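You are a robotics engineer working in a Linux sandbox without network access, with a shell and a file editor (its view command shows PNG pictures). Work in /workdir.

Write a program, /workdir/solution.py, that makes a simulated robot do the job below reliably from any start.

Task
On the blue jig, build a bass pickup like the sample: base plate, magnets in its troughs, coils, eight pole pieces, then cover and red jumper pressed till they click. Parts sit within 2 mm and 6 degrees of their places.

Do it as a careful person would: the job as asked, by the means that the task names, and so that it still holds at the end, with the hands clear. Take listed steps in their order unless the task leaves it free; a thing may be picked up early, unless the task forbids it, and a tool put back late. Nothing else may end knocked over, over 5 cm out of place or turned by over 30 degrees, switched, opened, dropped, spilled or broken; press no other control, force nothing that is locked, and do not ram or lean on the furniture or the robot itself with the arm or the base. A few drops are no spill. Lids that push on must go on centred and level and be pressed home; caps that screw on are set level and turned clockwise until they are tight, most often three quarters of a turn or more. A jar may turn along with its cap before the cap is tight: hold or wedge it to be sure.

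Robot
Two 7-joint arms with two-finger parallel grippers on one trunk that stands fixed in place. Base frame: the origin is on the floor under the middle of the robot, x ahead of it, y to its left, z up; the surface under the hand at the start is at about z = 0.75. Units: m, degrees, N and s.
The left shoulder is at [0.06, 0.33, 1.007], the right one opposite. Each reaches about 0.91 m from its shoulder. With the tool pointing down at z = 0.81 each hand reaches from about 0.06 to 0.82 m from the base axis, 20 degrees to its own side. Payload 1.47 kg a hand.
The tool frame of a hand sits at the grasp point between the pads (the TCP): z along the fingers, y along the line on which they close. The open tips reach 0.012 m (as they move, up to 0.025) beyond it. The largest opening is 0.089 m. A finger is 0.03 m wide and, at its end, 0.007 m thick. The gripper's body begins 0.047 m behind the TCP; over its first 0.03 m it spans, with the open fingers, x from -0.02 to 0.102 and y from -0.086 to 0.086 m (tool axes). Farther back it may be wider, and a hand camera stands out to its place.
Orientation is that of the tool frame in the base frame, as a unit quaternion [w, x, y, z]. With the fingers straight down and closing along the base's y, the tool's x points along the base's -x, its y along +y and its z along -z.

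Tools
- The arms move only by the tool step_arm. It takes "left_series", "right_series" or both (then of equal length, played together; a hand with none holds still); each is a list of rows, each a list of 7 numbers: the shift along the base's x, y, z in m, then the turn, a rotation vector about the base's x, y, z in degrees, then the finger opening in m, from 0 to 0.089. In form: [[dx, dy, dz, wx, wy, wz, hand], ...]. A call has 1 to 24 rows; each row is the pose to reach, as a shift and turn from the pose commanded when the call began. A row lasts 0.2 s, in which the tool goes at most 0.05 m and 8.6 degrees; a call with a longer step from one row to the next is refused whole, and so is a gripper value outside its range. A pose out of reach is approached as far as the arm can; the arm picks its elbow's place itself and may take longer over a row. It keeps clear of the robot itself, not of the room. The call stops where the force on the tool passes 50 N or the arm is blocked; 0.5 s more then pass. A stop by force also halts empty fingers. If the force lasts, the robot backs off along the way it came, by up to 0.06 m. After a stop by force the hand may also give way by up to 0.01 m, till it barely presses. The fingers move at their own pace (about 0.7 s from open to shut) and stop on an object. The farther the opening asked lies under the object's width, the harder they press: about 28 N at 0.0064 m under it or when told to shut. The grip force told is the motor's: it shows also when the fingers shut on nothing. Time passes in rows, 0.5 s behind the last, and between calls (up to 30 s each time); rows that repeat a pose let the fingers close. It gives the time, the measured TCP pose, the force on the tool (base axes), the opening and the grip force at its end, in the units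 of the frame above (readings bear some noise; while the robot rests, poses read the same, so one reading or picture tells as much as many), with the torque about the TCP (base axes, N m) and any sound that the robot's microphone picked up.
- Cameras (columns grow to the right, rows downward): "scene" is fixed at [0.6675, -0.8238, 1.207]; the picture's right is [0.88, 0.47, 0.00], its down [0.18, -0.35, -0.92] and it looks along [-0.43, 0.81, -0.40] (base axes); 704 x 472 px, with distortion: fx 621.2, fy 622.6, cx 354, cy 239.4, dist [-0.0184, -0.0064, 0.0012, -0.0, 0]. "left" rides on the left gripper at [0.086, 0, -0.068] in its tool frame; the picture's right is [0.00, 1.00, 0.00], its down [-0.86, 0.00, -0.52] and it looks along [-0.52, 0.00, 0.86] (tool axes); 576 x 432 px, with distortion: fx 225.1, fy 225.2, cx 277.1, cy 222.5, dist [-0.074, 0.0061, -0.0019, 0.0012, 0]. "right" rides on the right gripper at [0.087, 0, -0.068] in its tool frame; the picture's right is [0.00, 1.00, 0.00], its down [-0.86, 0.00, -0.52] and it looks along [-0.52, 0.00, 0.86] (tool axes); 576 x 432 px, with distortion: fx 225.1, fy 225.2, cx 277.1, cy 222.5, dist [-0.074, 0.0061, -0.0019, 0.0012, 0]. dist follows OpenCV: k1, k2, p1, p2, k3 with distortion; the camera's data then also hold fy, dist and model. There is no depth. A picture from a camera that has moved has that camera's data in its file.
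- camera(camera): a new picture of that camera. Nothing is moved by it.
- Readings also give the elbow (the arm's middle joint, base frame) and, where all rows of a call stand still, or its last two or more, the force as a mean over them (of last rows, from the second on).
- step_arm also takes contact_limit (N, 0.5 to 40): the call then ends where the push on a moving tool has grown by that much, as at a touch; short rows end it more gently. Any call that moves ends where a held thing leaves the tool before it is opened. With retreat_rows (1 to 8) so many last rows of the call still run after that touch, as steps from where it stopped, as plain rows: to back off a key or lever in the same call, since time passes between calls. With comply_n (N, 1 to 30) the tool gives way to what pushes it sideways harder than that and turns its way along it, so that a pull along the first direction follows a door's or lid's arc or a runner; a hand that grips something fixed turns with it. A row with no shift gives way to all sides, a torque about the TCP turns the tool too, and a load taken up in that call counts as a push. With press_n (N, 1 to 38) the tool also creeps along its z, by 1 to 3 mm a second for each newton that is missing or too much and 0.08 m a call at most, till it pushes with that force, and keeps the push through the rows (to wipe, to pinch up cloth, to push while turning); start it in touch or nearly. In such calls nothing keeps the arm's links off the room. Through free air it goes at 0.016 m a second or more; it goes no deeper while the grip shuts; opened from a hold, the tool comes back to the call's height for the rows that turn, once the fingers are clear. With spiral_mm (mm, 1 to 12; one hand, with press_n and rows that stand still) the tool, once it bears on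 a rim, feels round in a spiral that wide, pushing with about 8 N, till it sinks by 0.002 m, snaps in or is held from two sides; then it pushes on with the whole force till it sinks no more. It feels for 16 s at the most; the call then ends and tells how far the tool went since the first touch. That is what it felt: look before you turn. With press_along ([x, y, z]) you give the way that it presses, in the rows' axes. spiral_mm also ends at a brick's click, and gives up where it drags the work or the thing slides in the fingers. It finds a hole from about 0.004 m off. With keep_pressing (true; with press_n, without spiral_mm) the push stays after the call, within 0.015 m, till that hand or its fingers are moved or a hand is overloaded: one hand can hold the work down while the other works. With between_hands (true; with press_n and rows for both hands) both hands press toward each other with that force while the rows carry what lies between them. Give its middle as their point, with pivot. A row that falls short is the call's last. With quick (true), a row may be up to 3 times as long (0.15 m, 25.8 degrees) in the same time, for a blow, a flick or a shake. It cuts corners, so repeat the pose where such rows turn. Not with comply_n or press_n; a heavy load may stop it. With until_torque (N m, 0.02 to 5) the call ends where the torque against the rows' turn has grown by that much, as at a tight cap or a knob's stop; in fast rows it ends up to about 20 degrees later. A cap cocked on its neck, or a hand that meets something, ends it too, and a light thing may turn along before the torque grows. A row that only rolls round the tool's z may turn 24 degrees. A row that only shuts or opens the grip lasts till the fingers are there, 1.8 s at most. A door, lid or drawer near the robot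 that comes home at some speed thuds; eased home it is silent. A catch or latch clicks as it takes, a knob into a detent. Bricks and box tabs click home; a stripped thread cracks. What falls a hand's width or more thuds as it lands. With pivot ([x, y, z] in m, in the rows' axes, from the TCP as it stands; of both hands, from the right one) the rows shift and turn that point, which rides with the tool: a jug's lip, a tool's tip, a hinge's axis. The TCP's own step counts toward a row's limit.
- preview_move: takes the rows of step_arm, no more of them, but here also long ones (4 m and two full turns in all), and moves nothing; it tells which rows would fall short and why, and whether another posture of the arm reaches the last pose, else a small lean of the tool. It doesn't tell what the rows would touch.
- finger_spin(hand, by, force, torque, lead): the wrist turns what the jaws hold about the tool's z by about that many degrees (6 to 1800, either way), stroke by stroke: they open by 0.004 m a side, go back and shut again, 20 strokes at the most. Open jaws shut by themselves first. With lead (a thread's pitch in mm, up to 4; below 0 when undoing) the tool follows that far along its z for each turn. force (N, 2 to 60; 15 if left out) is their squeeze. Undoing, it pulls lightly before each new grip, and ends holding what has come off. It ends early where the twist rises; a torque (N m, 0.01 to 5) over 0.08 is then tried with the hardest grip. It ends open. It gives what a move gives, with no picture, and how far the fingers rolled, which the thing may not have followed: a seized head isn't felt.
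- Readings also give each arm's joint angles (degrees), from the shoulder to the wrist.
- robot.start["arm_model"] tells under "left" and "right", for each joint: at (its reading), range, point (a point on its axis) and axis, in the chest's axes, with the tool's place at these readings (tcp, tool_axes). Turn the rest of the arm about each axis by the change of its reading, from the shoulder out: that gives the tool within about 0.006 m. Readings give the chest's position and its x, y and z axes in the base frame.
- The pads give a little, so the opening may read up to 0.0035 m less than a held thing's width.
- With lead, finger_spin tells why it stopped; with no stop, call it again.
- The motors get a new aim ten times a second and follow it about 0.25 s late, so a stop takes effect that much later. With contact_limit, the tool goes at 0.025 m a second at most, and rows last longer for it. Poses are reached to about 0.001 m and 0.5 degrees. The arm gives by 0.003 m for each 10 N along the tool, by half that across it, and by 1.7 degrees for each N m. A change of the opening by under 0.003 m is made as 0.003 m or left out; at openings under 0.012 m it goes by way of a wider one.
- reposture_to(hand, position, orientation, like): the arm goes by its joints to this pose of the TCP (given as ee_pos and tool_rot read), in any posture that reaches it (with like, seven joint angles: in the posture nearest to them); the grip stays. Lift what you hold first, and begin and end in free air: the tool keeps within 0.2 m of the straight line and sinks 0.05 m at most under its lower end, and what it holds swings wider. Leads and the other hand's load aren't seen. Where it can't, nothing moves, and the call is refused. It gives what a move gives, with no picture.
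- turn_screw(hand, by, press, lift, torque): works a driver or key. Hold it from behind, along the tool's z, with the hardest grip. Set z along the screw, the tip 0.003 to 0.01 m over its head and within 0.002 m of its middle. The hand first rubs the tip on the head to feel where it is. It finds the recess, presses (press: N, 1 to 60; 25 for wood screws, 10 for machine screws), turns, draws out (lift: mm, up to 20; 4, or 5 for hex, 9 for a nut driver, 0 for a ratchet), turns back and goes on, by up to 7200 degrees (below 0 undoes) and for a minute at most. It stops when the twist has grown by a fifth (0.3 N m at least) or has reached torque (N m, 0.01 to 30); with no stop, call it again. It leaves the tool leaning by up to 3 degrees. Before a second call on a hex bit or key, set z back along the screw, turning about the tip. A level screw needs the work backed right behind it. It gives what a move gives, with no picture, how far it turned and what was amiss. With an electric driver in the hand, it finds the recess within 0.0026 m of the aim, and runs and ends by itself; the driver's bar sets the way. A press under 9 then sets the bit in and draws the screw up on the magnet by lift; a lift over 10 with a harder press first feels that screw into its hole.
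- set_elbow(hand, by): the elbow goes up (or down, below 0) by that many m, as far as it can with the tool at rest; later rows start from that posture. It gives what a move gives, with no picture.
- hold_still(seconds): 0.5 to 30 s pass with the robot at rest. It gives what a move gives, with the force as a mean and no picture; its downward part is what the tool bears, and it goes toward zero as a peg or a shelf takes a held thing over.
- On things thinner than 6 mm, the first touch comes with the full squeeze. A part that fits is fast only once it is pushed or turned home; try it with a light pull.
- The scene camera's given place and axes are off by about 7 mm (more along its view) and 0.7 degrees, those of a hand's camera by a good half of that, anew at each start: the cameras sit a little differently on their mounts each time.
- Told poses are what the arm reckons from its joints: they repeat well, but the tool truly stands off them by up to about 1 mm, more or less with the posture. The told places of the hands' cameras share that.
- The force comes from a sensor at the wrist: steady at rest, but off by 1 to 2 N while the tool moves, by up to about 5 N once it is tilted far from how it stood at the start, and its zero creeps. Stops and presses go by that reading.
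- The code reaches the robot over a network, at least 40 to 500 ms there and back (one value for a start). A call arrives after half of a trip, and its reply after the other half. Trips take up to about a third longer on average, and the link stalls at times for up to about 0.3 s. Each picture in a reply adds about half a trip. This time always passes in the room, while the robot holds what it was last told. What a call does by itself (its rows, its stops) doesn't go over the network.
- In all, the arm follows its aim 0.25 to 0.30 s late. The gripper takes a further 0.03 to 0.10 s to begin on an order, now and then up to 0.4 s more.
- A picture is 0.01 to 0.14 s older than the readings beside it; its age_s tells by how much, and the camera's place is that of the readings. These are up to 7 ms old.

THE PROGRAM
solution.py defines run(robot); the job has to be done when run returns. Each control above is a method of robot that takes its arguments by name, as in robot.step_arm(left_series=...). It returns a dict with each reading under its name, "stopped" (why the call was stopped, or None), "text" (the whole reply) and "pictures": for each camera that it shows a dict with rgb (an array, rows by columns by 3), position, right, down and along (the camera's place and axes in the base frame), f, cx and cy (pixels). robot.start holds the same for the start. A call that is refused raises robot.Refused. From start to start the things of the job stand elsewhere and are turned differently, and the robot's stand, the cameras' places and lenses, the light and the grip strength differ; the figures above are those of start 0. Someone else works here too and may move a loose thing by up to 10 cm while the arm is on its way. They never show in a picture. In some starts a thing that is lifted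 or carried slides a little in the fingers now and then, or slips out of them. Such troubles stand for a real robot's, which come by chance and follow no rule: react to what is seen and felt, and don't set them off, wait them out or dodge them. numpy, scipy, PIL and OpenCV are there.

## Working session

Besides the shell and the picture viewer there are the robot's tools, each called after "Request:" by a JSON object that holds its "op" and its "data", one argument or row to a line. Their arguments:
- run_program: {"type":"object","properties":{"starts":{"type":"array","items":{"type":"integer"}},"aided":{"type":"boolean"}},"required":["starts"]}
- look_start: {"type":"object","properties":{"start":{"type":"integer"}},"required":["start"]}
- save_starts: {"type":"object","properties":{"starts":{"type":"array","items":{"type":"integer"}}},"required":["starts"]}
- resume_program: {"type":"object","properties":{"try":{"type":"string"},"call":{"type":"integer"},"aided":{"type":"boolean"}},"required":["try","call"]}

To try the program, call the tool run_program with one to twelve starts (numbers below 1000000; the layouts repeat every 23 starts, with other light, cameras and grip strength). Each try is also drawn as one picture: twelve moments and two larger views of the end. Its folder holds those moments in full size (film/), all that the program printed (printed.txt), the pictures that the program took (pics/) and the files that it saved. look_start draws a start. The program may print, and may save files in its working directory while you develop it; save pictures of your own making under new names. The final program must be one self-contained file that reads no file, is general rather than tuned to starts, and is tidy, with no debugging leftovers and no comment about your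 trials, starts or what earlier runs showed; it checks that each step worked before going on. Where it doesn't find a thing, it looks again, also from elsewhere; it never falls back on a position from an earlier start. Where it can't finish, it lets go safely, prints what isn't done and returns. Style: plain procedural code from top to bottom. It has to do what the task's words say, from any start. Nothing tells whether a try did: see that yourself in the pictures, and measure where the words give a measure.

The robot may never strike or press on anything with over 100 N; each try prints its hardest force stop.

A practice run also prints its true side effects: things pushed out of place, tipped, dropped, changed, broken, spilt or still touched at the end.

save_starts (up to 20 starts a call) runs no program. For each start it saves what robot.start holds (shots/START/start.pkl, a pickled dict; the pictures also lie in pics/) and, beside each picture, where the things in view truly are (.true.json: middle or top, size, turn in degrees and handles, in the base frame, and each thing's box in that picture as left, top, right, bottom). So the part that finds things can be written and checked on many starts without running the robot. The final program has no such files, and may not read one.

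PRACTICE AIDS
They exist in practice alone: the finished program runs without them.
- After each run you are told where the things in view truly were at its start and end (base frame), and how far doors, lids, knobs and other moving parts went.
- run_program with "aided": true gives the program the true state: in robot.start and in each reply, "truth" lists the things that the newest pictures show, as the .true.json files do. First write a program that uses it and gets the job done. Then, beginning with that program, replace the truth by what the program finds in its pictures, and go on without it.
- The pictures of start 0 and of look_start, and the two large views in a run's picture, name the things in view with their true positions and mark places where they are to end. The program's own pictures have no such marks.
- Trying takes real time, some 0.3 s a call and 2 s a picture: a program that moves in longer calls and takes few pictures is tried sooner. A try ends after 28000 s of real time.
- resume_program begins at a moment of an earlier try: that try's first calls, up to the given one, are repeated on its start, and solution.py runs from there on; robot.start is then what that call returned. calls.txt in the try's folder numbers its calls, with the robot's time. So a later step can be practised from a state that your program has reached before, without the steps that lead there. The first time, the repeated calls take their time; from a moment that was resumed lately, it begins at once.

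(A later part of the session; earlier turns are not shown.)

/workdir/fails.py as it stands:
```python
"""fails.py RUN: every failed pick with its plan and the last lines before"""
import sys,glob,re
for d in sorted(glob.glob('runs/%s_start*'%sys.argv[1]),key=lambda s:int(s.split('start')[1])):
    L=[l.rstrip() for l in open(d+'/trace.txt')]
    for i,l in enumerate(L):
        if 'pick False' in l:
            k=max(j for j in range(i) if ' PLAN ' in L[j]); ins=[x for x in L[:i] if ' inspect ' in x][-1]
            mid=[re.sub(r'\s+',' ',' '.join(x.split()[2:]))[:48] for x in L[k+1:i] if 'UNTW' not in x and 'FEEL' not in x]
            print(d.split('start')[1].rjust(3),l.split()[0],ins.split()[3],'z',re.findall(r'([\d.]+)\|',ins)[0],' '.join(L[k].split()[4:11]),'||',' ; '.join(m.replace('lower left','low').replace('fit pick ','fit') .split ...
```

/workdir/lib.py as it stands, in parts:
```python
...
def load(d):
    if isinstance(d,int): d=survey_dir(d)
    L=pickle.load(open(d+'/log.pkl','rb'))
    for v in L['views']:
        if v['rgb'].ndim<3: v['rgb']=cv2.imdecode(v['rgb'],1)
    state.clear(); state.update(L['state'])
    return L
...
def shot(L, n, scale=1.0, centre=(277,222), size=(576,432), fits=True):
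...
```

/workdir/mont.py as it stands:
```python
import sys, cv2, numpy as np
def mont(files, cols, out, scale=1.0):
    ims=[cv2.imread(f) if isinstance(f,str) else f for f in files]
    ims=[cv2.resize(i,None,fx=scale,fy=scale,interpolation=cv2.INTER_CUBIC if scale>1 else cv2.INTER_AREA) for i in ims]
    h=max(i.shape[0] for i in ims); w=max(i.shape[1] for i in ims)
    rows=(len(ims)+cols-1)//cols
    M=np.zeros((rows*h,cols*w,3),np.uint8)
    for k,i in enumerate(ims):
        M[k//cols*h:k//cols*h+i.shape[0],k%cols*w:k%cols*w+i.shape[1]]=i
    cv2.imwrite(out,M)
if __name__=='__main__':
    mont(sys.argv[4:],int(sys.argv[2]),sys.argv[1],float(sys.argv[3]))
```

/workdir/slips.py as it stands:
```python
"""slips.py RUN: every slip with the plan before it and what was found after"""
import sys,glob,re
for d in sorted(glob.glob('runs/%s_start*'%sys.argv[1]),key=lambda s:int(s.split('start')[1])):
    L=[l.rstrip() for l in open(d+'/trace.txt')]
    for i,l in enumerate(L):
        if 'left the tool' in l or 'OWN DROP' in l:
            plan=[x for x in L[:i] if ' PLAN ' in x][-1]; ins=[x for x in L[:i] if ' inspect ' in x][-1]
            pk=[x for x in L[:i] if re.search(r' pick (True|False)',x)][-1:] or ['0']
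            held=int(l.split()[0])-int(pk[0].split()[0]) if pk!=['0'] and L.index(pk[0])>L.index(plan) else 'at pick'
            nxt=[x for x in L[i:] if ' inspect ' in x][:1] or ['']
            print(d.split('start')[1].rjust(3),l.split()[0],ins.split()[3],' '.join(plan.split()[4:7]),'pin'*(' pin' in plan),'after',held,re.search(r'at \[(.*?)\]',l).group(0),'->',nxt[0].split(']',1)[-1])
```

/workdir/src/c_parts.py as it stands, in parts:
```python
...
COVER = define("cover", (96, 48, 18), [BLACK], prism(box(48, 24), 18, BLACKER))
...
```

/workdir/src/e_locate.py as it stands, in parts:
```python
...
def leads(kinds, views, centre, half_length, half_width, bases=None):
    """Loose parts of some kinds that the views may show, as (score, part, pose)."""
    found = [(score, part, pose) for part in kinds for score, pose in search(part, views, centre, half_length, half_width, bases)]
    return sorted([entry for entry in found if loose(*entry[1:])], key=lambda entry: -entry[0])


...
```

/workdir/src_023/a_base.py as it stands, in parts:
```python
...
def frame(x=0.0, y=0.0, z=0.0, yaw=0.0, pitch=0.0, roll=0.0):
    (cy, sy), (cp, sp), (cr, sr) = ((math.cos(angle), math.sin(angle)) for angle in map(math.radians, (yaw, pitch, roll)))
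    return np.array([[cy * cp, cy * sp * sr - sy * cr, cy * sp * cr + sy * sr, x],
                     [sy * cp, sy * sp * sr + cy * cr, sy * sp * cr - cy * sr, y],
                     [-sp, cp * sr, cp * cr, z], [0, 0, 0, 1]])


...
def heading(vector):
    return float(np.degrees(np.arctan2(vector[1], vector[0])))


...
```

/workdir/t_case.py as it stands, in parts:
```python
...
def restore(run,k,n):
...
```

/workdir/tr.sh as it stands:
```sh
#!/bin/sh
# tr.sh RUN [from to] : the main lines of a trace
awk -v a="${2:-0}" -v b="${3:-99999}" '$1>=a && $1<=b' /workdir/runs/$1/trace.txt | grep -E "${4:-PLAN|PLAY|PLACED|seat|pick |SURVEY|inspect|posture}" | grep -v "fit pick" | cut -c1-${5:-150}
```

Request:
{"op": "run_program", "data": {
  "starts": [46,60,67,68,72,47,48,50,53,54,55,56],
  "aided": true
}}

```text
start 46: the program ran to its end; ended at 1186 s after 594 calls; force stops 0; side effects: none; picture: runs/024_start46/film.png
truly, at the start (base frame, m): base plate middle [0.387, 0.413, 0.756], turned 81.0 degrees; magnet bar middle [0.432, 0.135, 0.764], turned -92.0 degrees; wound coil middle [0.527, 0.298, 0.756], turned -78.0 degrees; magnet bar middle [0.384, 0.134, 0.764], turned -87.0 degrees; wound coil middle [0.425, 0.241, 0.756], turned -176.0 degrees; pole piece middle [0.305, -0.096, 0.759], turned 104.0 degrees; pole piece middle [0.361, -0.374, 0.759], turned -117.0 degrees; pole piece middle [0.391, 0.06, 0.759], turned -154.0 degrees; pole piece middle [0.652, -0.154, 0.759], turned -129.0 degrees; pole piece middle [0.39, -0.129, 0.759], turned 106.0 degrees; pole piece middle [0.539, -0.091, 0.759], turned 91.0 degrees; pole piece middle [0.356, 0.063, 0.759], turned -21.0 degrees; pole piece middle [0.543, -0.037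, 0.759], turned 125.0 degrees; pickup cover middle [0.46, -0.204, 0.759], turned -112.0 degrees; red jumper middle [0.312, 0.076, 0.756], turned 75.0 degrees; parts rest middle [0.442, 0.135, 0.756], turned -89.0 degrees
truly, at the end (base frame, m): base plate middle [0.465, -0.046, 0.772], turned -90.0 degrees; pole piece middle [0.454, -0.054, 0.782], turned -91.0 degrees; pole piece middle [0.476, -0.055, 0.782], turned 124.0 degrees; pole piece middle [0.477, -0.074, 0.782], turned 124.0 degrees; pole piece middle [0.476, -0.017, 0.782], turned 62.0 degrees; pole piece middle [0.454, -0.016, 0.782], turned -79.0 degrees; pole piece middle [0.454, -0.073, 0.782], turned -88.0 degrees; pole piece middle [0.454, -0.035, 0.782], turned -102.0 degrees; pole piece middle [0.476, -0.036, 0.782], turned -57.0 degrees; pickup cover middle [0.465, -0.046, 0.78], turned -90.0 degrees; red jumper middle [0.478, -0.103, 0.779], turned 1.0 degrees; mounted sample middle [0.48, -0.36, 0.767], turned -90.0 degrees; guitar pick middle [0.618, 0.505, 0.752], turned -110.0 degrees; pick tray middle [0.62, 0.47, 0.759], turned -90.0 degrees; guitar pick middle [0.618, 0.471, 0.753], turned -85.0 degrees; pole rack middle [0.36, -0.23, 0.754], turned -90.0 degrees
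The pickup is built.
real 1184 cpu 53 views 147

start 60: the program ran to its end; ended at 1439 s after 690 calls; force stops 0; side effects: none; picture: runs/024_start60/film.png
truly, at the start (base frame, m): base plate middle [0.798, 0.212, 0.764], turned 45.0 degrees; magnet bar middle [0.71, 0.201, 0.764], turned -131.0 degrees; wound coil middle [0.912, 0.316, 0.756], turned -113.0 degrees; magnet bar middle [0.672, 0.23, 0.764], turned -126.0 degrees; wound coil middle [0.746, 0.313, 0.756], turned -128.0 degrees; pole piece middle [0.371, 0.025, 0.759], turned -61.0 degrees; pole piece middle [0.514, 0.102, 0.759], turned 135.0 degrees; pole piece middle [0.317, -0.088, 0.759], turned -86.0 degrees; pole piece middle [0.379, -0.076, 0.759], turned -50.0 degrees; pole piece middle [0.496, -0.035, 0.759], turned 11.0 degrees; pole piece middle [0.687, -0.008, 0.759], turned -148.0 degrees; pole piece middle [0.534, 0.122, 0.759], turned -87.0 degrees; pole piece middle [0.565, 0.156, 0.759], turned 110.0 degrees; pickup cover middle [0.545, -0.053, 0.759], turned -136.0 degrees; red jumper middle [0.56, -0.127, 0.756], turned 23.0 degrees; mounted sample middle [0.438, -0.17, 0.767], turned -135.0 degrees
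truly, at the end (base frame, m): base plate middle [0.651, 0.063, 0.772], turned -135.0 degrees; pole piece middle [0.639, 0.035, 0.782], turned -168.0 degrees; pole piece middle [0.623, 0.051, 0.782], turned 3.0 degrees; pole piece middle [0.652, 0.049, 0.782], turned 34.0 degrees; pole piece middle [0.679, 0.076, 0.782], turned 169.0 degrees; pole piece middle [0.636, 0.064, 0.782], turned 122.0 degrees; pole piece middle [0.665, 0.062, 0.782], turned 9.0 degrees; pole piece middle [0.65, 0.078, 0.782], turned 124.0 degrees; pole piece middle [0.663, 0.091, 0.782], turned -28.0 degrees; pickup cover middle [0.651, 0.063, 0.78], turned 46.0 degrees; red jumper middle [0.62, 0.013, 0.779], turned 30.0 degrees; mounted sample middle [0.438, -0.17, 0.767], turned -135.0 degrees
The pickup is built.
real 1360 cpu 70 views 162

start 67: the program ran to its end; ended at 1302 s after 732 calls; force stops 0; side effects: none; picture: runs/024_start67/film.png
truly, at the start (base frame, m): base plate middle [0.7, 0.365, 0.763], turned -127.0 degrees; magnet bar middle [0.656, 0.061, 0.764], turned -90.0 degrees; wound coil middle [0.776, 0.372, 0.756], turned -55.0 degrees; magnet bar middle [0.608, 0.059, 0.764], turned -85.0 degrees; wound coil middle [0.607, 0.237, 0.756], turned -24.0 degrees; pole piece middle [0.792, -0.009, 0.759], turned 41.0 degrees; pole piece middle [0.708, -0.203, 0.759], turned 103.0 degrees; pole piece middle [0.788, -0.059, 0.759], turned 100.0 degrees; pole piece middle [0.59, -0.07, 0.759], turned -75.0 degrees; pole piece middle [0.55, -0.254, 0.759], turned -56.0 degrees; pole piece middle [0.6, -0.418, 0.759], turned 45.0 degrees; pole piece middle [0.598, -0.37, 0.759], turned 122.0 degrees; pole piece middle [0.624, -0.045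, 0.759], turned 108.0 degrees; pickup cover middle [0.741, -0.275, 0.759], turned -163.0 degrees; red jumper middle [0.567, -0.182, 0.756], turned 164.0 degrees; pole rack middle [0.61, -0.28, 0.754], turned -90.0 degrees
truly, at the end (base frame, m): base plate middle [0.715, -0.095, 0.772], turned -90.0 degrees; wound coil middle [0.704, -0.096, 0.779], turned -90.0 degrees; wound coil middle [0.725, -0.096, 0.779], turned 90.0 degrees; pole piece middle [0.704, -0.124, 0.782], turned -41.0 degrees; pole piece middle [0.725, -0.067, 0.782], turned -79.0 degrees; pole piece middle [0.725, -0.105, 0.782], turned -34.0 degrees; pole piece middle [0.704, -0.086, 0.782], turned -169.0 degrees; pole piece middle [0.725, -0.124, 0.782], turned -147.0 degrees; pole piece middle [0.725, -0.086, 0.782], turned -103.0 degrees; pole piece middle [0.704, -0.067, 0.782], turned 34.0 degrees; pole piece middle [0.704, -0.105, 0.782], turned 11.0 degrees; pickup cover middle [0.715, -0.095, 0.78], turned 90.0 degrees; red jumper middle [0.727, -0.152, 0.779], turned -21.0 degrees; pole rack middle [0.61, -0.28, 0.754], turned -90.0 degrees
The pickup is built.
real 1273 cpu 115 views 190

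start 68: the program ran to its end; ended at 1430 s after 674 calls; force stops 0; side effects: none; picture: runs/024_start68/film.png
truly, at the start (base frame, m): base plate middle [0.928, 0.269, 0.756], turned 67.0 degrees; magnet bar middle [0.716, 0.179, 0.764], turned -134.0 degrees; wound coil middle [0.88, 0.166, 0.756], turned -147.0 degrees; magnet bar middle [0.68, 0.21, 0.764], turned -129.0 degrees; wound coil middle [0.794, 0.221, 0.756], turned -40.0 degrees; pole piece middle [0.572, 0.046, 0.759], turned -11.0 degrees; pole piece middle [0.539, -0.017, 0.759], turned 56.0 degrees; pole piece middle [0.671, -0.088, 0.759], turned -125.0 degrees; pole piece middle [0.331, -0.216, 0.759], turned -160.0 degrees; pole piece middle [0.67, -0.18, 0.759], turned -18.0 degrees; pole piece middle [0.518, 0.025, 0.759], turned 13.0 degrees; pole piece middle [0.722, -0.044, 0.759], turned 48.0 degrees; pole piece middle [0.507, -0.029, 0.759], turned 88.0 degrees; pickup cover middle [0.546, -0.133, 0.759], turned -138.0 degrees; red jumper middle [0.602, 0.155, 0.756], turned 115.0 degrees; mounted sample middle [0.438, -0.24, 0.767], turned -135.0 degrees
truly, at the end (base frame, m): base plate middle [0.651, -0.007, 0.772], turned -135.0 degrees; pole piece middle [0.624, -0.02, 0.782], turned 79.0 degrees; pole piece middle [0.666, -0.008, 0.782], turned 169.0 degrees; pole piece middle [0.637, -0.006, 0.782], turned 11.0 degrees; pole piece middle [0.651, 0.007, 0.782], turned -161.0 degrees; pole piece middle [0.68, 0.005, 0.782], turned 124.0 degrees; pole piece middle [0.664, 0.021, 0.782], turned 176.0 degrees; pole piece middle [0.639, -0.035, 0.782], turned 124.0 degrees; pole piece middle [0.653, -0.022, 0.782], turned 128.0 degrees;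 pickup cover middle [0.651, -0.007, 0.78], turned -135.0 degrees; red jumper middle [0.62, -0.056, 0.779], turned 17.0 degrees; mounted sample middle [0.438, -0.24, 0.767], turned -135.0 degrees; microfibre cloth middle [0.626, -0.345, 0.753], its own corners [[0.61, -0.171, 0.753], [0.456, -0.354, 0.754], [0.64, -0.511, 0.753], [0.793, -0.328, 0.753]], 100% lying open
The pickup is built.
real 1360 cpu 67 views 162

start 72: the program ran to its end; ended at 1119 s after 608 calls; force stops 0; side effects: none; picture: runs/024_start72/film.png
truly, at the start (base frame, m): base plate middle [0.844, 0.2, 0.766], turned 170.0 degrees; magnet bar middle [0.726, 0.115, 0.764], turned -135.0 degrees; wound coil middle [0.612, 0.064, 0.756], turned 177.0 degrees; magnet bar middle [0.69, 0.147, 0.764], turned -130.0 degrees; wound coil middle [0.829, 0.162, 0.756], turned -161.0 degrees; pole piece middle [0.696, 0.039, 0.759], turned 86.0 degrees; pole piece middle [0.631, -0.004, 0.759], turned 131.0 degrees; pole piece middle [0.448, -0.042, 0.759], turned 21.0 degrees; pole piece middle [0.33, -0.245, 0.759], turned 168.0 degrees; pole piece middle [0.588, -0.02, 0.759], turned 76.0 degrees; pole piece middle [0.577, -0.049, 0.759], turned -16.0 degrees; pole piece middle [0.526, -0.062, 0.759], turned -43.0 degrees; pole piece middle [0.691, -0.138, 0.759], turned 0.0 degrees; pickup cover middle [0.542, -0.209, 0.759], turned -110.0 degrees; red jumper middle [0.639, -0.22, 0.756], turned 151.0 degrees; pole rack middle [0.446, -0.134, 0.754], turned -135.0 degrees
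truly, at the end (base frame, m): base plate middle [0.651, -0.078, 0.772], turned -135.0 degrees; pole piece middle [0.666, -0.08, 0.782], turned 120.0 degrees; pole piece middle [0.623, -0.091, 0.782], turned -124.0 degrees; pole piece middle [0.636, -0.078, 0.782], turned 150.0 degrees; pole piece middle [0.663, -0.05, 0.782], turned -56.0 degrees; pole piece middle [0.652, -0.093, 0.782], turned -146.0 degrees; pole piece middle [0.679, -0.066, 0.782], turned 124.0 degrees; pole piece middle [0.639, -0.107, 0.782], turned 96.0 degrees; pole piece middle [0.65, -0.064, 0.782], turned 145.0 degrees; pickup cover middle [0.651, -0.078, 0.78], turned -135.0 degrees; red jumper middle [0.62, -0.128, 0.779], turned -152.0 degrees; mounted sample middle [0.438, -0.311, 0.767], turned -135.0 degrees; microfibre cloth middle [0.626, -0.416, 0.753], its own corners [[0.61, -0.242, 0.753], [0.456, -0.424, 0.754], [0.64, -0.582, 0.753], [0.793, -0.399, 0.753]], 100% lying open
The pickup is built.
real 1092 cpu 70 views 166

start 47: the program ran to its end; ended at 1267 s after 672 calls; force stops 0; side effects: none; picture: runs/024_start47/film.png
truly, at the start (base frame, m): base plate middle [0.815, 0.139, 0.768], turned 130.0 degrees; magnet bar middle [0.717, 0.111, 0.764], turned -135.0 degrees; wound coil middle [0.816, 0.161, 0.756], turned -138.0 degrees; magnet bar middle [0.681, 0.143, 0.764], turned -130.0 degrees; wound coil middle [0.74, 0.26, 0.756], turned -17.0 degrees; pole piece middle [0.754, -0.033, 0.759], turned -177.0 degrees; pole piece middle [0.567, -0.194, 0.759], turned 175.0 degrees; pole piece middle [0.62, 0.117, 0.759], turned -68.0 degrees; pole piece middle [0.329, -0.225, 0.759], turned 107.0 degrees; pole piece middle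 [0.33, -0.095, 0.759], turned 147.0 degrees; pole piece middle [0.638, -0.117, 0.759], turned 21.0 degrees; pole piece middle [0.337, -0.146, 0.759], turned 63.0 degrees; pole piece middle [0.256, -0.167, 0.759], turned 56.0 degrees; pickup cover middle [0.5, -0.164, 0.759], turned -119.0 degrees; red jumper middle [0.509, 0.037, 0.756], turned 55.0 degrees; mounted sample middle [0.403, -0.276, 0.767], turned -135.0 degrees
truly, at the end (base frame, m): base plate middle [0.616, -0.043, 0.772], turned -135.0 degrees; pole piece middle [0.601, -0.042, 0.782], turned -169.0 degrees; pole piece middle [0.628, -0.015, 0.782], turned -78.0 degrees; pole piece middle [0.615, -0.029, 0.782], turned 157.0 degrees; pole piece middle [0.644, -0.031, 0.782], turned -124.0 degrees; pole piece middle [0.63, -0.044, 0.782], turned -101.0 degrees; pole piece middle [0.588, -0.056, 0.782], turned 153.0 degrees; pole piece middle [0.617, -0.058, 0.782], turned 56.0 degrees; pole piece middle [0.604, -0.071, 0.782], turned -79.0 degrees; pickup cover middle [0.616, -0.043, 0.78], turned -134.0 degrees; red jumper middle [0.585, -0.092, 0.779], turned -76.0 degrees; mounted sample middle [0.403, -0.276, 0.767], turned -135.0 degrees; microfibre cloth middle [0.591, -0.381, 0.753], its own corners [[0.575, -0.206, 0.753], [0.421, -0.389, 0.754], [0.604, -0.546, 0.753], [0.758, -0.364, 0.753]], 100% lying open
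The pickup is built.
real 1241 cpu 67 views 171

start 48: the program ran to its end; ended at 1080 s after 570 calls; force stops 0; side effects: none; picture: runs/024_start48/film.png
truly, at the start (base frame, m): base plate middle [0.549, 0.79, 0.756], turned -81.0 degrees; magnet bar middle [0.479, 0.636, 0.764], turned -92.0 degrees; wound coil middle [0.424, 0.737, 0.756], turned 122.0 degrees; magnet bar middle [0.431, 0.635, 0.764], turned -87.0 degrees; wound coil middle [0.558, 0.894, 0.756], turned 1.0 degrees; pole piece middle [0.586, 0.342, 0.759], turned -61.0 degrees; pole piece middle [0.434, 0.46, 0.759], turned -162.0 degrees; pole piece middle [0.515, 0.57, 0.759], turned -1.0 degrees; pole piece middle [0.449, 0.374, 0.759], turned 114.0 degrees; pole piece middle [0.395, 0.096, 0.759], turned -75.0 degrees; pole piece middle [0.416, 0.562, 0.759], turned -156.0 degrees; pole piece middle [0.514, 0.333, 0.759], turned 39.0 degrees; pole piece middle [0.354, 0.153, 0.759], turned -113.0 degrees; pickup cover middle [0.384, 0.409, 0.759], turned 93.0 degrees; red jumper middle [0.455, 0.569, 0.756], turned 37.0 degrees; mounted sample middle [0.53, 0.14, 0.767], turned -90.0 degrees
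truly, at the end (base frame, m): base plate middle [0.516, 0.456, 0.772], turned -90.0 degrees; pole piece middle [0.505, 0.447, 0.782], turned -144.0 degrees; pole piece middle [0.505, 0.428, 0.782], turned 100.0 degrees; pole piece middle [0.527, 0.466, 0.782], turned -93.0 degrees; pole piece middle [0.527, 0.447, 0.782], turned 26.0 degrees; pole piece middle [0.527, 0.428, 0.782], turned -171.0 degrees; pole piece middle [0.505, 0.466, 0.782], turned 115.0 degrees; pole piece middle [0.527, 0.484, 0.782], turned -56.0 degrees; pole piece middle [0.505, 0.485, 0.782], turned 147.0 degrees; pickup cover middle [0.516, 0.456, 0.78], turned -90.0 degrees; red jumper middle [0.529, 0.399, 0.779], turned -2.0 degrees; parts rest middle [0.489, 0.637, 0.756], turned -89.0 degrees; blue jig middle [0.515, 0.455, 0.762], turned -90.0 degrees; pole rack middle [0.41, 0.27, 0.754], turned -90.0 degrees; marker pen middle [0.635, 0.44, 0.759], turned -99.0 degrees; cross screwdriver middle [0.645, 0.72, 0.765], turned -97.0 degrees
The pickup is built.
real 1073 cpu 53 views 140

start 50: the program ran to its end; ended at 1067 s after 614 calls; force stops 0; side effects: none; picture: runs/024_start50/film.png
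truly, at the start (base frame, m): base plate middle [0.839, 0.385, 0.764], turned -75.0 degrees; magnet bar middle [0.734, 0.267, 0.764], turned -146.0 degrees; wound coil middle [0.911, 0.255, 0.756], turned 25.0 degrees; magnet bar middle [0.705, 0.305, 0.764], turned -141.0 degrees; wound coil middle [0.835, 0.313, 0.756], turned -141.0 degrees; pole piece middle [0.595, 0.097, 0.759], turned 45.0 degrees; pole piece middle [0.476, -0.06, 0.759], turned -82.0 degrees; pole piece middle [0.603, 0.155, 0.759], turned -128.0 degrees; pole piece middle [0.661, 0.172, 0.759], turned 127.0 degrees; pole piece middle [0.554, 0.16, 0.759], turned 78.0 degrees; pole piece middle [0.554, 0.088, 0.759], turned -91.0 degrees; pole piece middle [0.54, 0.198, 0.759], turned -120.0 degrees; pole piece middle [0.529, 0.0, 0.759], turned 103.0 degrees; pickup cover middle [0.552, -0.073, 0.759], turned -153.0 degrees; red jumper middle [0.516, 0.17, 0.756], turned -56.0 degrees; pole rack middle [0.445, 0.007, 0.754], turned -135.0 degrees
truly, at the end (base frame, m): base plate middle [0.651, 0.063, 0.772], turned -135.0 degrees; wound coil middle [0.658, 0.054, 0.779], turned -135.0 degrees; wound coil middle [0.643, 0.07, 0.779], turned 45.0 degrees; pole piece middle [0.638, 0.034, 0.782], turned -44.0 degrees; pole piece middle [0.665, 0.061, 0.782], turned 147.0 degrees; pole piece middle [0.636, 0.063, 0.782], turned 101.0 degrees; pole piece middle [0.652, 0.047, 0.782], turned -13.0 degrees; pole piece middle [0.649, 0.076, 0.782], turned -57.0 degrees; pole piece middle [0.663, 0.09, 0.782], turned 134.0 degrees; pole piece middle [0.622, 0.05, 0.782], turned 169.0 degrees; pole piece middle [0.678, 0.074, 0.782], turned -55.0 degrees; pickup cover middle [0.651, 0.063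, 0.78], turned 45.0 degrees; red jumper middle [0.62, 0.013, 0.779], turned 149.0 degrees; mounted sample middle [0.438, -0.17, 0.767], turned -135.0 degrees
The pickup is built.
real 1064 cpu 67 views 155

start 53: the program ran to its end; ended at 1125 s after 607 calls; force stops 0; side effects: none; picture: runs/024_start53/film.png
truly, at the start (base frame, m): base plate middle [0.876, 0.23, 0.756], turned -72.0 degrees; magnet bar middle [0.691, 0.102, 0.764], turned -143.0 degrees; wound coil middle [0.822, 0.11, 0.756], turned -36.0 degrees; magnet bar middle [0.66, 0.139, 0.764], turned -138.0 degrees; wound coil middle [0.728, 0.228, 0.756], turned -45.0 degrees; pole piece middle [0.71, -0.181, 0.759], turned -48.0 degrees; pole piece middle [0.318, -0.216, 0.759], turned -141.0 degrees; pole piece middle [0.581, 0.057, 0.759], turned 34.0 degrees; pole piece middle [0.343, -0.161, 0.759], turned 46.0 degrees; pole piece middle [0.501, 0.072, 0.759], turned -109.0 degrees; pole piece middle [0.504, 0.027, 0.759], turned -83.0 degrees; pole piece middle [0.547, -0.021, 0.759], turned 137.0 degrees; pole piece middle [0.325, -0.182, 0.759], turned 7.0 degrees; pickup cover middle [0.501, -0.19, 0.759], turned -48.0 degrees; red jumper middle [0.673, 0.227, 0.756], turned -125.0 degrees; pole rack middle [0.41, -0.099, 0.754], turned -135.0 degrees
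truly, at the end (base frame, m): base plate middle [0.615, -0.043, 0.772], turned -135.0 degrees; pole piece middle [0.643, -0.03, 0.782], turned 101.0 degrees; pole piece middle [0.63, -0.043, 0.782], turned -11.0 degrees; pole piece middle [0.616, -0.056, 0.782], turned -102.0 degrees; pole piece middle [0.603, -0.07, 0.782], turned 146.0 degrees; pole piece middle [0.628, -0.014, 0.782], turned 79.0 degrees; pole piece middle [0.587, -0.054, 0.782], turned 146.0 degrees; pole piece middle [0.614, -0.028, 0.782], turned -130.0 degrees; pole piece middle [0.601, -0.041, 0.782], turned 146.0 degrees; pickup cover middle [0.615, -0.043, 0.78], turned 45.0 degrees; red jumper middle [0.583, -0.092, 0.779], turned 114.0 degrees; mounted sample middle [0.403, -0.276, 0.767], turned -135.0 degrees; microfibre cloth middle [0.591, -0.381, 0.753], its own corners [[0.575, -0.206, 0.753], [0.421, -0.389, 0.754], [0.604, -0.546, 0.753], [0.758, -0.364, 0.753]], 100% lying open
The pickup is built.
real 1127 cpu 61 views 144

start 54: the program ran to its end; ended at 1507 s after 756 calls; force stops 0; side effects: none; picture: runs/024_start54/film.png
truly, at the start (base frame, m): base plate middle [0.798, 0.196, 0.764], turned -142.0 degrees; magnet bar middle [0.695, 0.03, 0.764], turned -144.0 degrees; wound coil middle [0.807, 0.071, 0.756], turned 140.0 degrees; magnet bar middle [0.665, 0.067, 0.764], turned -139.0 degrees; wound coil middle [0.718, 0.16, 0.756], turned -11.0 degrees; pole piece middle [0.513, -0.085, 0.759], turned 173.0 degrees; pole piece middle [0.541, 0.042, 0.759], turned -168.0 degrees; pole piece middle [0.472, -0.083, 0.759], turned -7.0 degrees; pole piece middle [0.353, -0.301, 0.759], turned 89.0 degrees; pole piece middle [0.474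, -0.028, 0.759], turned -106.0 degrees; pole piece middle [0.667, -0.154, 0.759], turned -51.0 degrees; pole piece middle [0.507, -0.167, 0.759], turned 30.0 degrees; pole piece middle [0.35, -0.247, 0.759], turned -94.0 degrees; pickup cover middle [0.505, -0.242, 0.759], turned -139.0 degrees; red jumper middle [0.531, -0.037, 0.756], turned -125.0 degrees; pole rack middle [0.41, -0.17, 0.754], turned -135.0 degrees
truly, at the end (base frame, m): base plate middle [0.616, -0.113, 0.772], turned -134.0 degrees; pole piece middle [0.629, -0.085, 0.782], turned -57.0 degrees; pole piece middle [0.602, -0.112, 0.782], turned 33.0 degrees; pole piece middle [0.618, -0.127, 0.782], turned 119.0 degrees; pole piece middle [0.644, -0.1, 0.782], turned 177.0 degrees; pole piece middle [0.604, -0.141, 0.782], turned 12.0 degrees; pole piece middle [0.615, -0.098, 0.782], turned 60.0 degrees; pole piece middle [0.631, -0.114, 0.782], turned 170.0 degrees; pole piece middle [0.589, -0.125, 0.782], turned -22.0 degrees; pickup cover middle [0.616, -0.113, 0.78], turned -134.0 degrees; red jumper middle [0.585, -0.163, 0.779], turned 1.0 degrees; mounted sample middle [0.403, -0.346, 0.767], turned -135.0 degrees; microfibre cloth middle [0.591, -0.451, 0.753], its own corners [[0.575, -0.277, 0.753], [0.421, -0.46, 0.754], [0.604, -0.617, 0.753], [0.758, -0.434, 0.753]], 100% lying open; pole rack middle [0.41, -0.17, 0.754], turned -135.0 degrees
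The pickup is built.
real 1421 cpu 75 views 195

start 55: the program ran to its end; ended at 1172 s after 702 calls; force stops 0; side effects: none; picture: runs/024_start55/film.png
truly, at the start (base frame, m): base plate middle [0.652, 0.333, 0.756], turned 179.0 degrees; magnet bar middle [0.617, 0.208, 0.764], turned -90.0 degrees; wound coil middle [0.507, 0.436, 0.756], turned 50.0 degrees; magnet bar middle [0.569, 0.206, 0.764], turned -85.0 degrees; wound coil middle [0.62, 0.46, 0.756], turned -52.0 degrees; pole piece middle [0.563, 0.073, 0.759], turned -49.0 degrees; pole piece middle [0.507, -0.24, 0.759], turned -25.0 degrees; pole piece middle [0.59, -0.054, 0.759], turned 108.0 degrees; pole piece middle [0.571, 0.027, 0.759], turned 172.0 degrees; pole piece middle [0.541, 0.039, 0.759], turned 170.0 degrees; pole piece middle [0.558, -0.041, 0.759], turned 90.0 degrees; pole piece middle [0.491, -0.032, 0.759], turned -78.0 degrees; pole piece middle [0.572, -0.253, 0.759], turned -128.0 degrees; pickup cover middle [0.639, -0.126, 0.759], turned -94.0 degrees; red jumper middle [0.528, 0.289, 0.756], turned -120.0 degrees; pole rack middle [0.56, -0.13, 0.754], turned -90.0 degrees
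truly, at the end (base frame, m): base plate middle [0.665, 0.055, 0.772], turned -90.0 degrees; wound coil middle [0.655, 0.056, 0.779], turned -90.0 degrees; wound coil middle [0.677, 0.056, 0.779], turned 90.0 degrees; pole piece middle [0.677, 0.047, 0.782], turned -145.0 degrees; pole piece middle [0.677, 0.065, 0.782], turned 169.0 degrees; pole piece middle [0.654, 0.084, 0.782], turned 103.0 degrees; pole piece middle [0.655, 0.046, 0.782], turned 79.0 degrees; pole piece middle [0.677, 0.028, 0.782], turned 79.0 degrees; pole piece middle [0.654, 0.065, 0.782], turned 2.0 degrees; pole piece middle [0.655, 0.028, 0.782], turned 169.0 degrees; pole piece middle [0.677, 0.084, 0.782], turned -174.0 degrees; pickup cover middle [0.639, -0.126, 0.759], turned -94.0 degrees; red jumper middle [0.528, 0.289, 0.756], turned -120.0 degrees
Not done: cover, red jumper.
real 1145 cpu 75 views 208

start 56: the program ran to its end; ended at 1049 s after 598 calls; force stops 0; side effects: none; picture: runs/024_start56/film.png
truly, at the start (base frame, m): base plate middle [0.772, 0.3, 0.765], turned -94.0 degrees; magnet bar middle [0.709, 0.146, 0.764], turned -137.0 degrees; wound coil middle [0.732, 0.292, 0.756], turned 121.0 degrees; magnet bar middle [0.675, 0.179, 0.764], turned -132.0 degrees; wound coil middle [0.873, 0.234, 0.756], turned -109.0 degrees; pole piece middle [0.484, 0.021, 0.759], turned -134.0 degrees; pole piece middle [0.549, 0.04, 0.759], turned 106.0 degrees; pole piece middle [0.495, -0.041, 0.759], turned 144.0 degrees; pole piece middle [0.33, -0.248, 0.759], turned -81.0 degrees; pole piece middle [0.559, 0.133, 0.759], turned 25.0 degrees; pole piece middle [0.666, -0.098, 0.759], turned 53.0 degrees; pole piece middle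 [0.693, 0.078, 0.759], turned -15.0 degrees; pole piece middle [0.58, 0.027, 0.759], turned 63.0 degrees; pickup cover middle [0.506, -0.187, 0.759], turned -90.0 degrees; red jumper middle [0.366, -0.2, 0.756], turned -158.0 degrees; pole rack middle [0.41, -0.099, 0.754], turned -135.0 degrees
truly, at the end (base frame, m): base plate middle [0.615, -0.043, 0.772], turned -135.0 degrees; pole piece middle [0.588, -0.056, 0.782], turned 93.0 degrees; pole piece middle [0.628, -0.015, 0.782], turned -34.0 degrees; pole piece middle [0.616, -0.058, 0.782], turned -101.0 degrees; pole piece middle [0.643, -0.031, 0.782], turned 31.0 degrees; pole piece middle [0.614, -0.029, 0.782], turned -147.0 degrees; pole piece middle [0.603, -0.071, 0.782], turned -168.0 degrees; pole piece middle [0.63, -0.044, 0.782], turned -146.0 degrees; pole piece middle [0.601, -0.043, 0.782], turned -79.0 degrees; pickup cover middle [0.615, -0.043, 0.78], turned 46.0 degrees; red jumper middle [0.584, -0.093, 0.779], turned 0.0 degrees; mounted sample middle [0.403, -0.276, 0.767], turned -135.0 degrees; microfibre cloth middle [0.591, -0.381, 0.753], its own corners [[0.575, -0.206, 0.753], [0.421, -0.389, 0.754], [0.604, -0.546, 0.753], [0.758, -0.364, 0.753]], 100% lying open
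The pickup is built.
real 1045 cpu 63 views 160
```

```bash
cd /workdir; cp solution.py keep_024_dev.py; ./tr.sh 024_start55 880 99999 "inspect|SURVEY|refine|PLAN|SNAP" 140 | tail -32; python3 slips.py 024 | cut -c1-200; python3 fails.py 024 | cut -c1-200
```

```text
 894 v139 SNAP 10 call 523
 907 v141   refine pole piece [559.9 -41.3 750.0|-0.0 0.0 -0.0] 0.91
 907 v141   refine pole piece [503.3 -26.1 762.1|0.0 -0.0 0.0] 1.00
 907 v141   refine pole piece [558.1 -39.5 755.2|0.0 -0.0 89.6] 0.34
 907 v141 inspect pole piece [559. -41. 750.] POLE [559.9 -41.3 750.0|-0.0 0.0 -0.0]
 907 v141 PLAN left direct tilt 0 skew 0  clash 0.0 
 939 v144 SNAP 11 call 543
 946 v146   refine pole piece [570.5 27.4 750.1|0.0 0.0 -0.0] 1.00
 946 v146   refine pole piece [575.3 27.0 761.9|0.0 -0.0 3.6] 0.27
 946 v146 inspect pole piece [572.  27. 750.] POLE [570.5 27.4 750.1|0.0 0.0 -0.0]
 946 v146 PLAN left direct tilt 0 skew 0  clash 0.0 
 971 v149 SNAP 12 call 562
 984 v151   refine pole piece [492.4 -32.3 750.1|-0.0 0.0 -0.0] 0.94
 984 v151   refine pole piece [491.7 -36.6 759.0|-0.0 0.0 91.9] 0.27
 984 v151 inspect pole piece [493. -32. 750.] POLE [492.4 -32.3 750.1|-0.0 0.0 -0.0]
 984 v151 PLAN right direct tilt 0 skew 15  clash 30.0 
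1020 v155 SNAP 13 call 588
1033 v161   refine cover [643.0 -129.0 757.1|-3.5 13.3 89.5] 0.36
1033 v161 inspect cover [ 641. -128.  750.] None
1083 v179 SURVEY {'wide': False}
1096 v181   refine cover [643.2 -129.1 757.6|-3.2 13.3 89.4] 0.38
1096 v181 inspect cover [ 641. -128.  750.] None
1152 v205 SURVEY {'wide': True}
1166 v207   refine cover [643.2 -129.1 757.4|-3.4 12.8 89.4] 0.37
1166 v207 inspect cover [ 641. -128.  750.] None
 54 897 pole direct tilt 0  after 3 at [ 480.1 -189.4  828. ] ->  LYING_POLE [472.4 -201.9 749.9|0.0 0.0 -1.2]
 55 144 base direct tilt 0  after 2 at [654.5 252.5 820.7] ->  PLATE [650.6 283.5 750.5|0.0 -0.0 -172.4]
 55 713 pole direct tilt 8  after 1 at [ 515.  -220.3  830.9] ->  LYING_POLE [521.9 -235.4 750.2|0.0 0.0 10.9]
 67 192 base fetch tilt 20  after 3 at [703.5 267.2 828.8] ->  PLATE [705.4 286.0 749.7|0.0 0.0 -139.0]
 67 649 coil direct tilt 0  after at pick at [6.163e+02 3.000e-01 7.959e+02] ->  COIL [614.4 3.9 750.3|0.0 0.0 170.8]
 48 195 base z 750.4 direct tilt 0 skew 0 clash 0.0 || fit174 [-0.0 0.0 0.0|0.0 0.0 -0.0] 0.00 ||  gap 58.3 F [ 0.1  0.2 -0.1]
 50 962 red z 750.1 tip tilt 55 skew 0 clash 0.0 || fit144 [-0.1 0.2 0.0|-0.0 -0.0 0.0] 0.43 ||  gap 21.1 F [-0.1 -0.6 -0.1]
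 53 416 coil z 750.9 fetch tilt 27 skew 0 clash 0.0 || fit174 [-0.0 -0.0 0.0|0.0 0.0 0.0] 0.00 ||  gap 29.7 F [ 0.3 -0.7 -0.1]
 60 1198 red z 749.8 tip tilt 55 skew 0 clash 10.0 || fit144 [0.5 0.6 -0.0|-0.0 0.0 -0.0] 0.53 ; low 4.20 touch z 781.90 ||  gap 21.1 F [0.2 0.1 0.8]
 60 1294 red z 750.0 tip tilt 55 skew 0 clash 2.0 || fit144 [1.8 -0.8 -0.0|0.0 0.0 -0.0] 0.87 ; low 4.80 touch z 782.70 ||  gap 20.9 F [0.6 1.7 1.1]
 67 649 coil z 750.4 direct tilt 0 skew 0 clash 0.0 || low -0.02 z 784.20 ; PLAY right stopped in row 3 (right hand): the he ||  gap 0.0 F [-0.1  0.5 -0.3]
 67 1162 red z 749.7 fetch tilt 0 skew 0 clash 0.0 || fit144 [1.0 0.9 -0.0|-0.0 0.0 -0.0] 0.43 ||  gap 24.3 F [0.7 0.1 0.4]
 68 539 coil z 749.1 direct tilt 8 skew 0 clash 0.0 || fit174 [-0.0 0.0 -0.0|-0.0 0.0 0.0] 0.00 ||  gap 29.6 F [-0.7  0.7  0. ]
 68 845 pole z 756.4 direct tilt 0 skew 0 clash 0.0 || fit16 [-0.8 2.7 0.0|-0.0 -0.0 0.0] 0.69 ; low -0.82 z 789.00 ||  gap 0.0 F [-0.3  1.4  3.1]
```

```bash
cd /workdir && sed -n 45,75p lib.py; python3 - <<'EOF'
from t_case import *
L,point=restore('024','55',161)
ims=[shot(L,n,1.5,np.array([0.639,-0.126,0.759]),(500,400),fits=True) for n in (160,161)]
cv2.imwrite('v/a.png',np.hstack(ims))
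views=L['views'][160:162]
print([(round(s,2),np.round(p[:3,3]*1000),round(heading(p[:3,0]))) for s,_,p in leads([COVER],views,frame(*point),0.146,0.146,(0,6,12))])
EOF
```

```text
        img[ok]=im[ok]; best[ok]=cost[ok]
    return img,best
def crop(v, point, half=24, scale=4, draw=None):
    px=project(v,np.array([point]))[0]
    M=np.array([[scale,0,scale*(half-px[0])],[0,scale,scale*(half-px[1])]],float)
    im=cv2.warpAffine(np.clip(colours(v),0,255).astype(np.uint8)[...,::-1],M,(2*half*scale,2*half*scale),flags=cv2.INTER_CUBIC)
    for pts,col in draw or []:
        for q in pts:
            q=M@np.r_[q,1]; cv2.circle(im,(int(round(q[0])),int(round(q[1]))),1,col,-1)
    return im
def near_views(views,point,n):
    p=np.array([point]); c=[(norm(camera_pose(v)[:3,3]-p[0]),i) for i,v in enumerate(views) if visible(v,p)[0]]
    return [views[i] for d,i in sorted(c)[:n]]
def draw_fit(v, outline, pose, im, M, col):
    P=carried(pose,outline); eye=camera_pose(v)[:3,3]
    one,other=(np.sum(P[:,k:k+3]*(eye-P[:,:3]),-1)>0 for k in (9,12))
    keep=(one!=other)&visible(v,P[:,:3])
    for q in project(v,P[keep,:3]):
        q=M@np.r_[q,1]; cv2.circle(im,(int(round(q[0]*8)),int(round(q[1]*8))),7,col,-1,cv2.LINE_AA,3)
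def shot(L, n, scale=1.0, centre=(277,222), size=(576,432), fits=True):
    v=L['views'][n]
    if len(centre)==3: centre=project(v,np.array([centre]))[0]
    M=np.array([[scale,0,size[0]/2-scale*centre[0]],[0,scale,size[1]/2-scale*centre[1]]],float)
    im=cv2.warpAffine(v['rgb'][...,::-1].copy(),M,size,flags=cv2.INTER_CUBIC)
    if fits:
        for k,(who,ns,outline,p0,p1,sh) in enumerate([f for f in L.get('fits',[]) if n in f[1] and f[0]!='<genexpr>']):
            draw_fit(v,outline,p1,im,M,[(0,255,0),(255,0,255),(0,255,255)][k%3])
    cv2.putText(im,'%d %s'%(n,v.get('tag','')),(4,14),0,0.5,(255,255,255),1)
    return im
[(0.79, array([ 646., -126.,  756.]), 90)]
```

View /workdir/v/a.png

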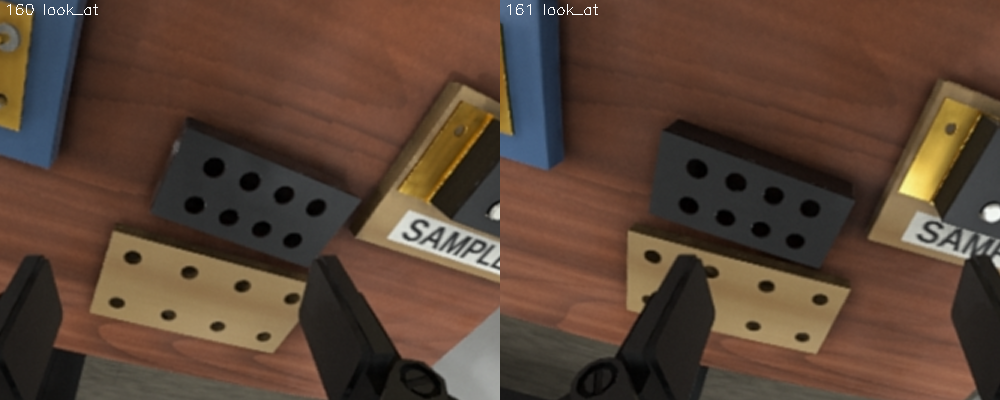

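```bash
cd /workdir && ./tr.sh 024_start60 1150 99999 "inspect|PLAN|pick |lower" 140 | head -30; python3 - <<'EOF'
from t_case import *
L=load('runs/024_start60')
ns=[v['n'] for v in L['views'] if v['tag']=='pick' and v['time']>1180][:4]
ims=[shot(L,n,1.0,(277,222),(480,400),fits=True) for n in ns]
cv2.imwrite('v/a.png',np.hstack(ims))
EOF
```

```text
1167 v137 inspect red jumper [ 560. -128.  750.] LYING_JUMPER [559.2 -129.2 749.8|-0.0 0.0 -155.1]
1167 v137 PLAN right tip tilt 55 skew 0  clash 10.0 [111.  48.  29.]
1198 v138   lower left 4.20 touch z 781.90 F [0.2 0.1 0.8]
1198 v138 pick False None gap 21.1 F [0.2 0.1 0.8]
1220 v142 inspect red jumper [ 559. -129.  750.] LYING_JUMPER [559.3 -128.6 749.9|-0.0 0.0 17.6]
1220 v142 PLAN left fetch tilt 0 skew 0  clash 0.0 [128.  48.  26.]
1237 v143   lower left 0.29  z 776.60 F [1.  1.  0.7]
1240 v143 pick True [-0.4 0.0 -0.1|0.0 0.2 0.0] gap 12.0 F [0.6 1.2 0.9]
1249 v143   lower left 3.04 touch z 776.50 F [0.9 0.9 1.6]
1276 v147 inspect red jumper [593. -62. 750.] LYING_JUMPER [589.5 -63.4 750.0|-0.0 0.0 90.2]
1276 v147 PLAN left tip tilt 55 skew 0  clash 2.0 [129.  36.  29.]
1294 v148   lower left 4.80 touch z 782.70 F [0.6 1.7 1.1]
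1294 v148 pick False None gap 20.9 F [0.6 1.7 1.1]
1335 v154 inspect red jumper [589. -63. 750.] LYING_JUMPER [589.5 -63.5 750.1|-0.0 0.0 96.1]
1335 v154 PLAN right tip tilt 55 skew 0  clash 1.0 [112.  49.  29.]
1360 v155   lower left -0.88  z 777.10 F [-0.8  0.   0.1]
1363 v155 pick True [-0.3 0.0 0.9|0.0 -0.1 -0.0] gap 11.5 F [-0.8  0.2  0.1]
1372 v155   lower left 2.80 touch z 779.00 F [-0.2 -0.2 -0.4]
1382 v157 inspect red jumper [591. -36. 750.] JUMPER [598.0 -43.4 749.9|-0.0 0.0 0.0]
1382 v157 PLAN right direct tilt 0 skew -45  clash 0.0 
1392 v158   lower left 0.79  z 781.10 F [-0.5 -0.3 -0.8]
1395 v158 pick True [-0.3 -0.0 -0.8|0.0 -0.4 -0.0] gap 11.5 F [-0.2 -0.3 -0.6]
1405 v159   lower left 8.24 touch z 808.80 F [-0.2 -0.4  0.3]
```

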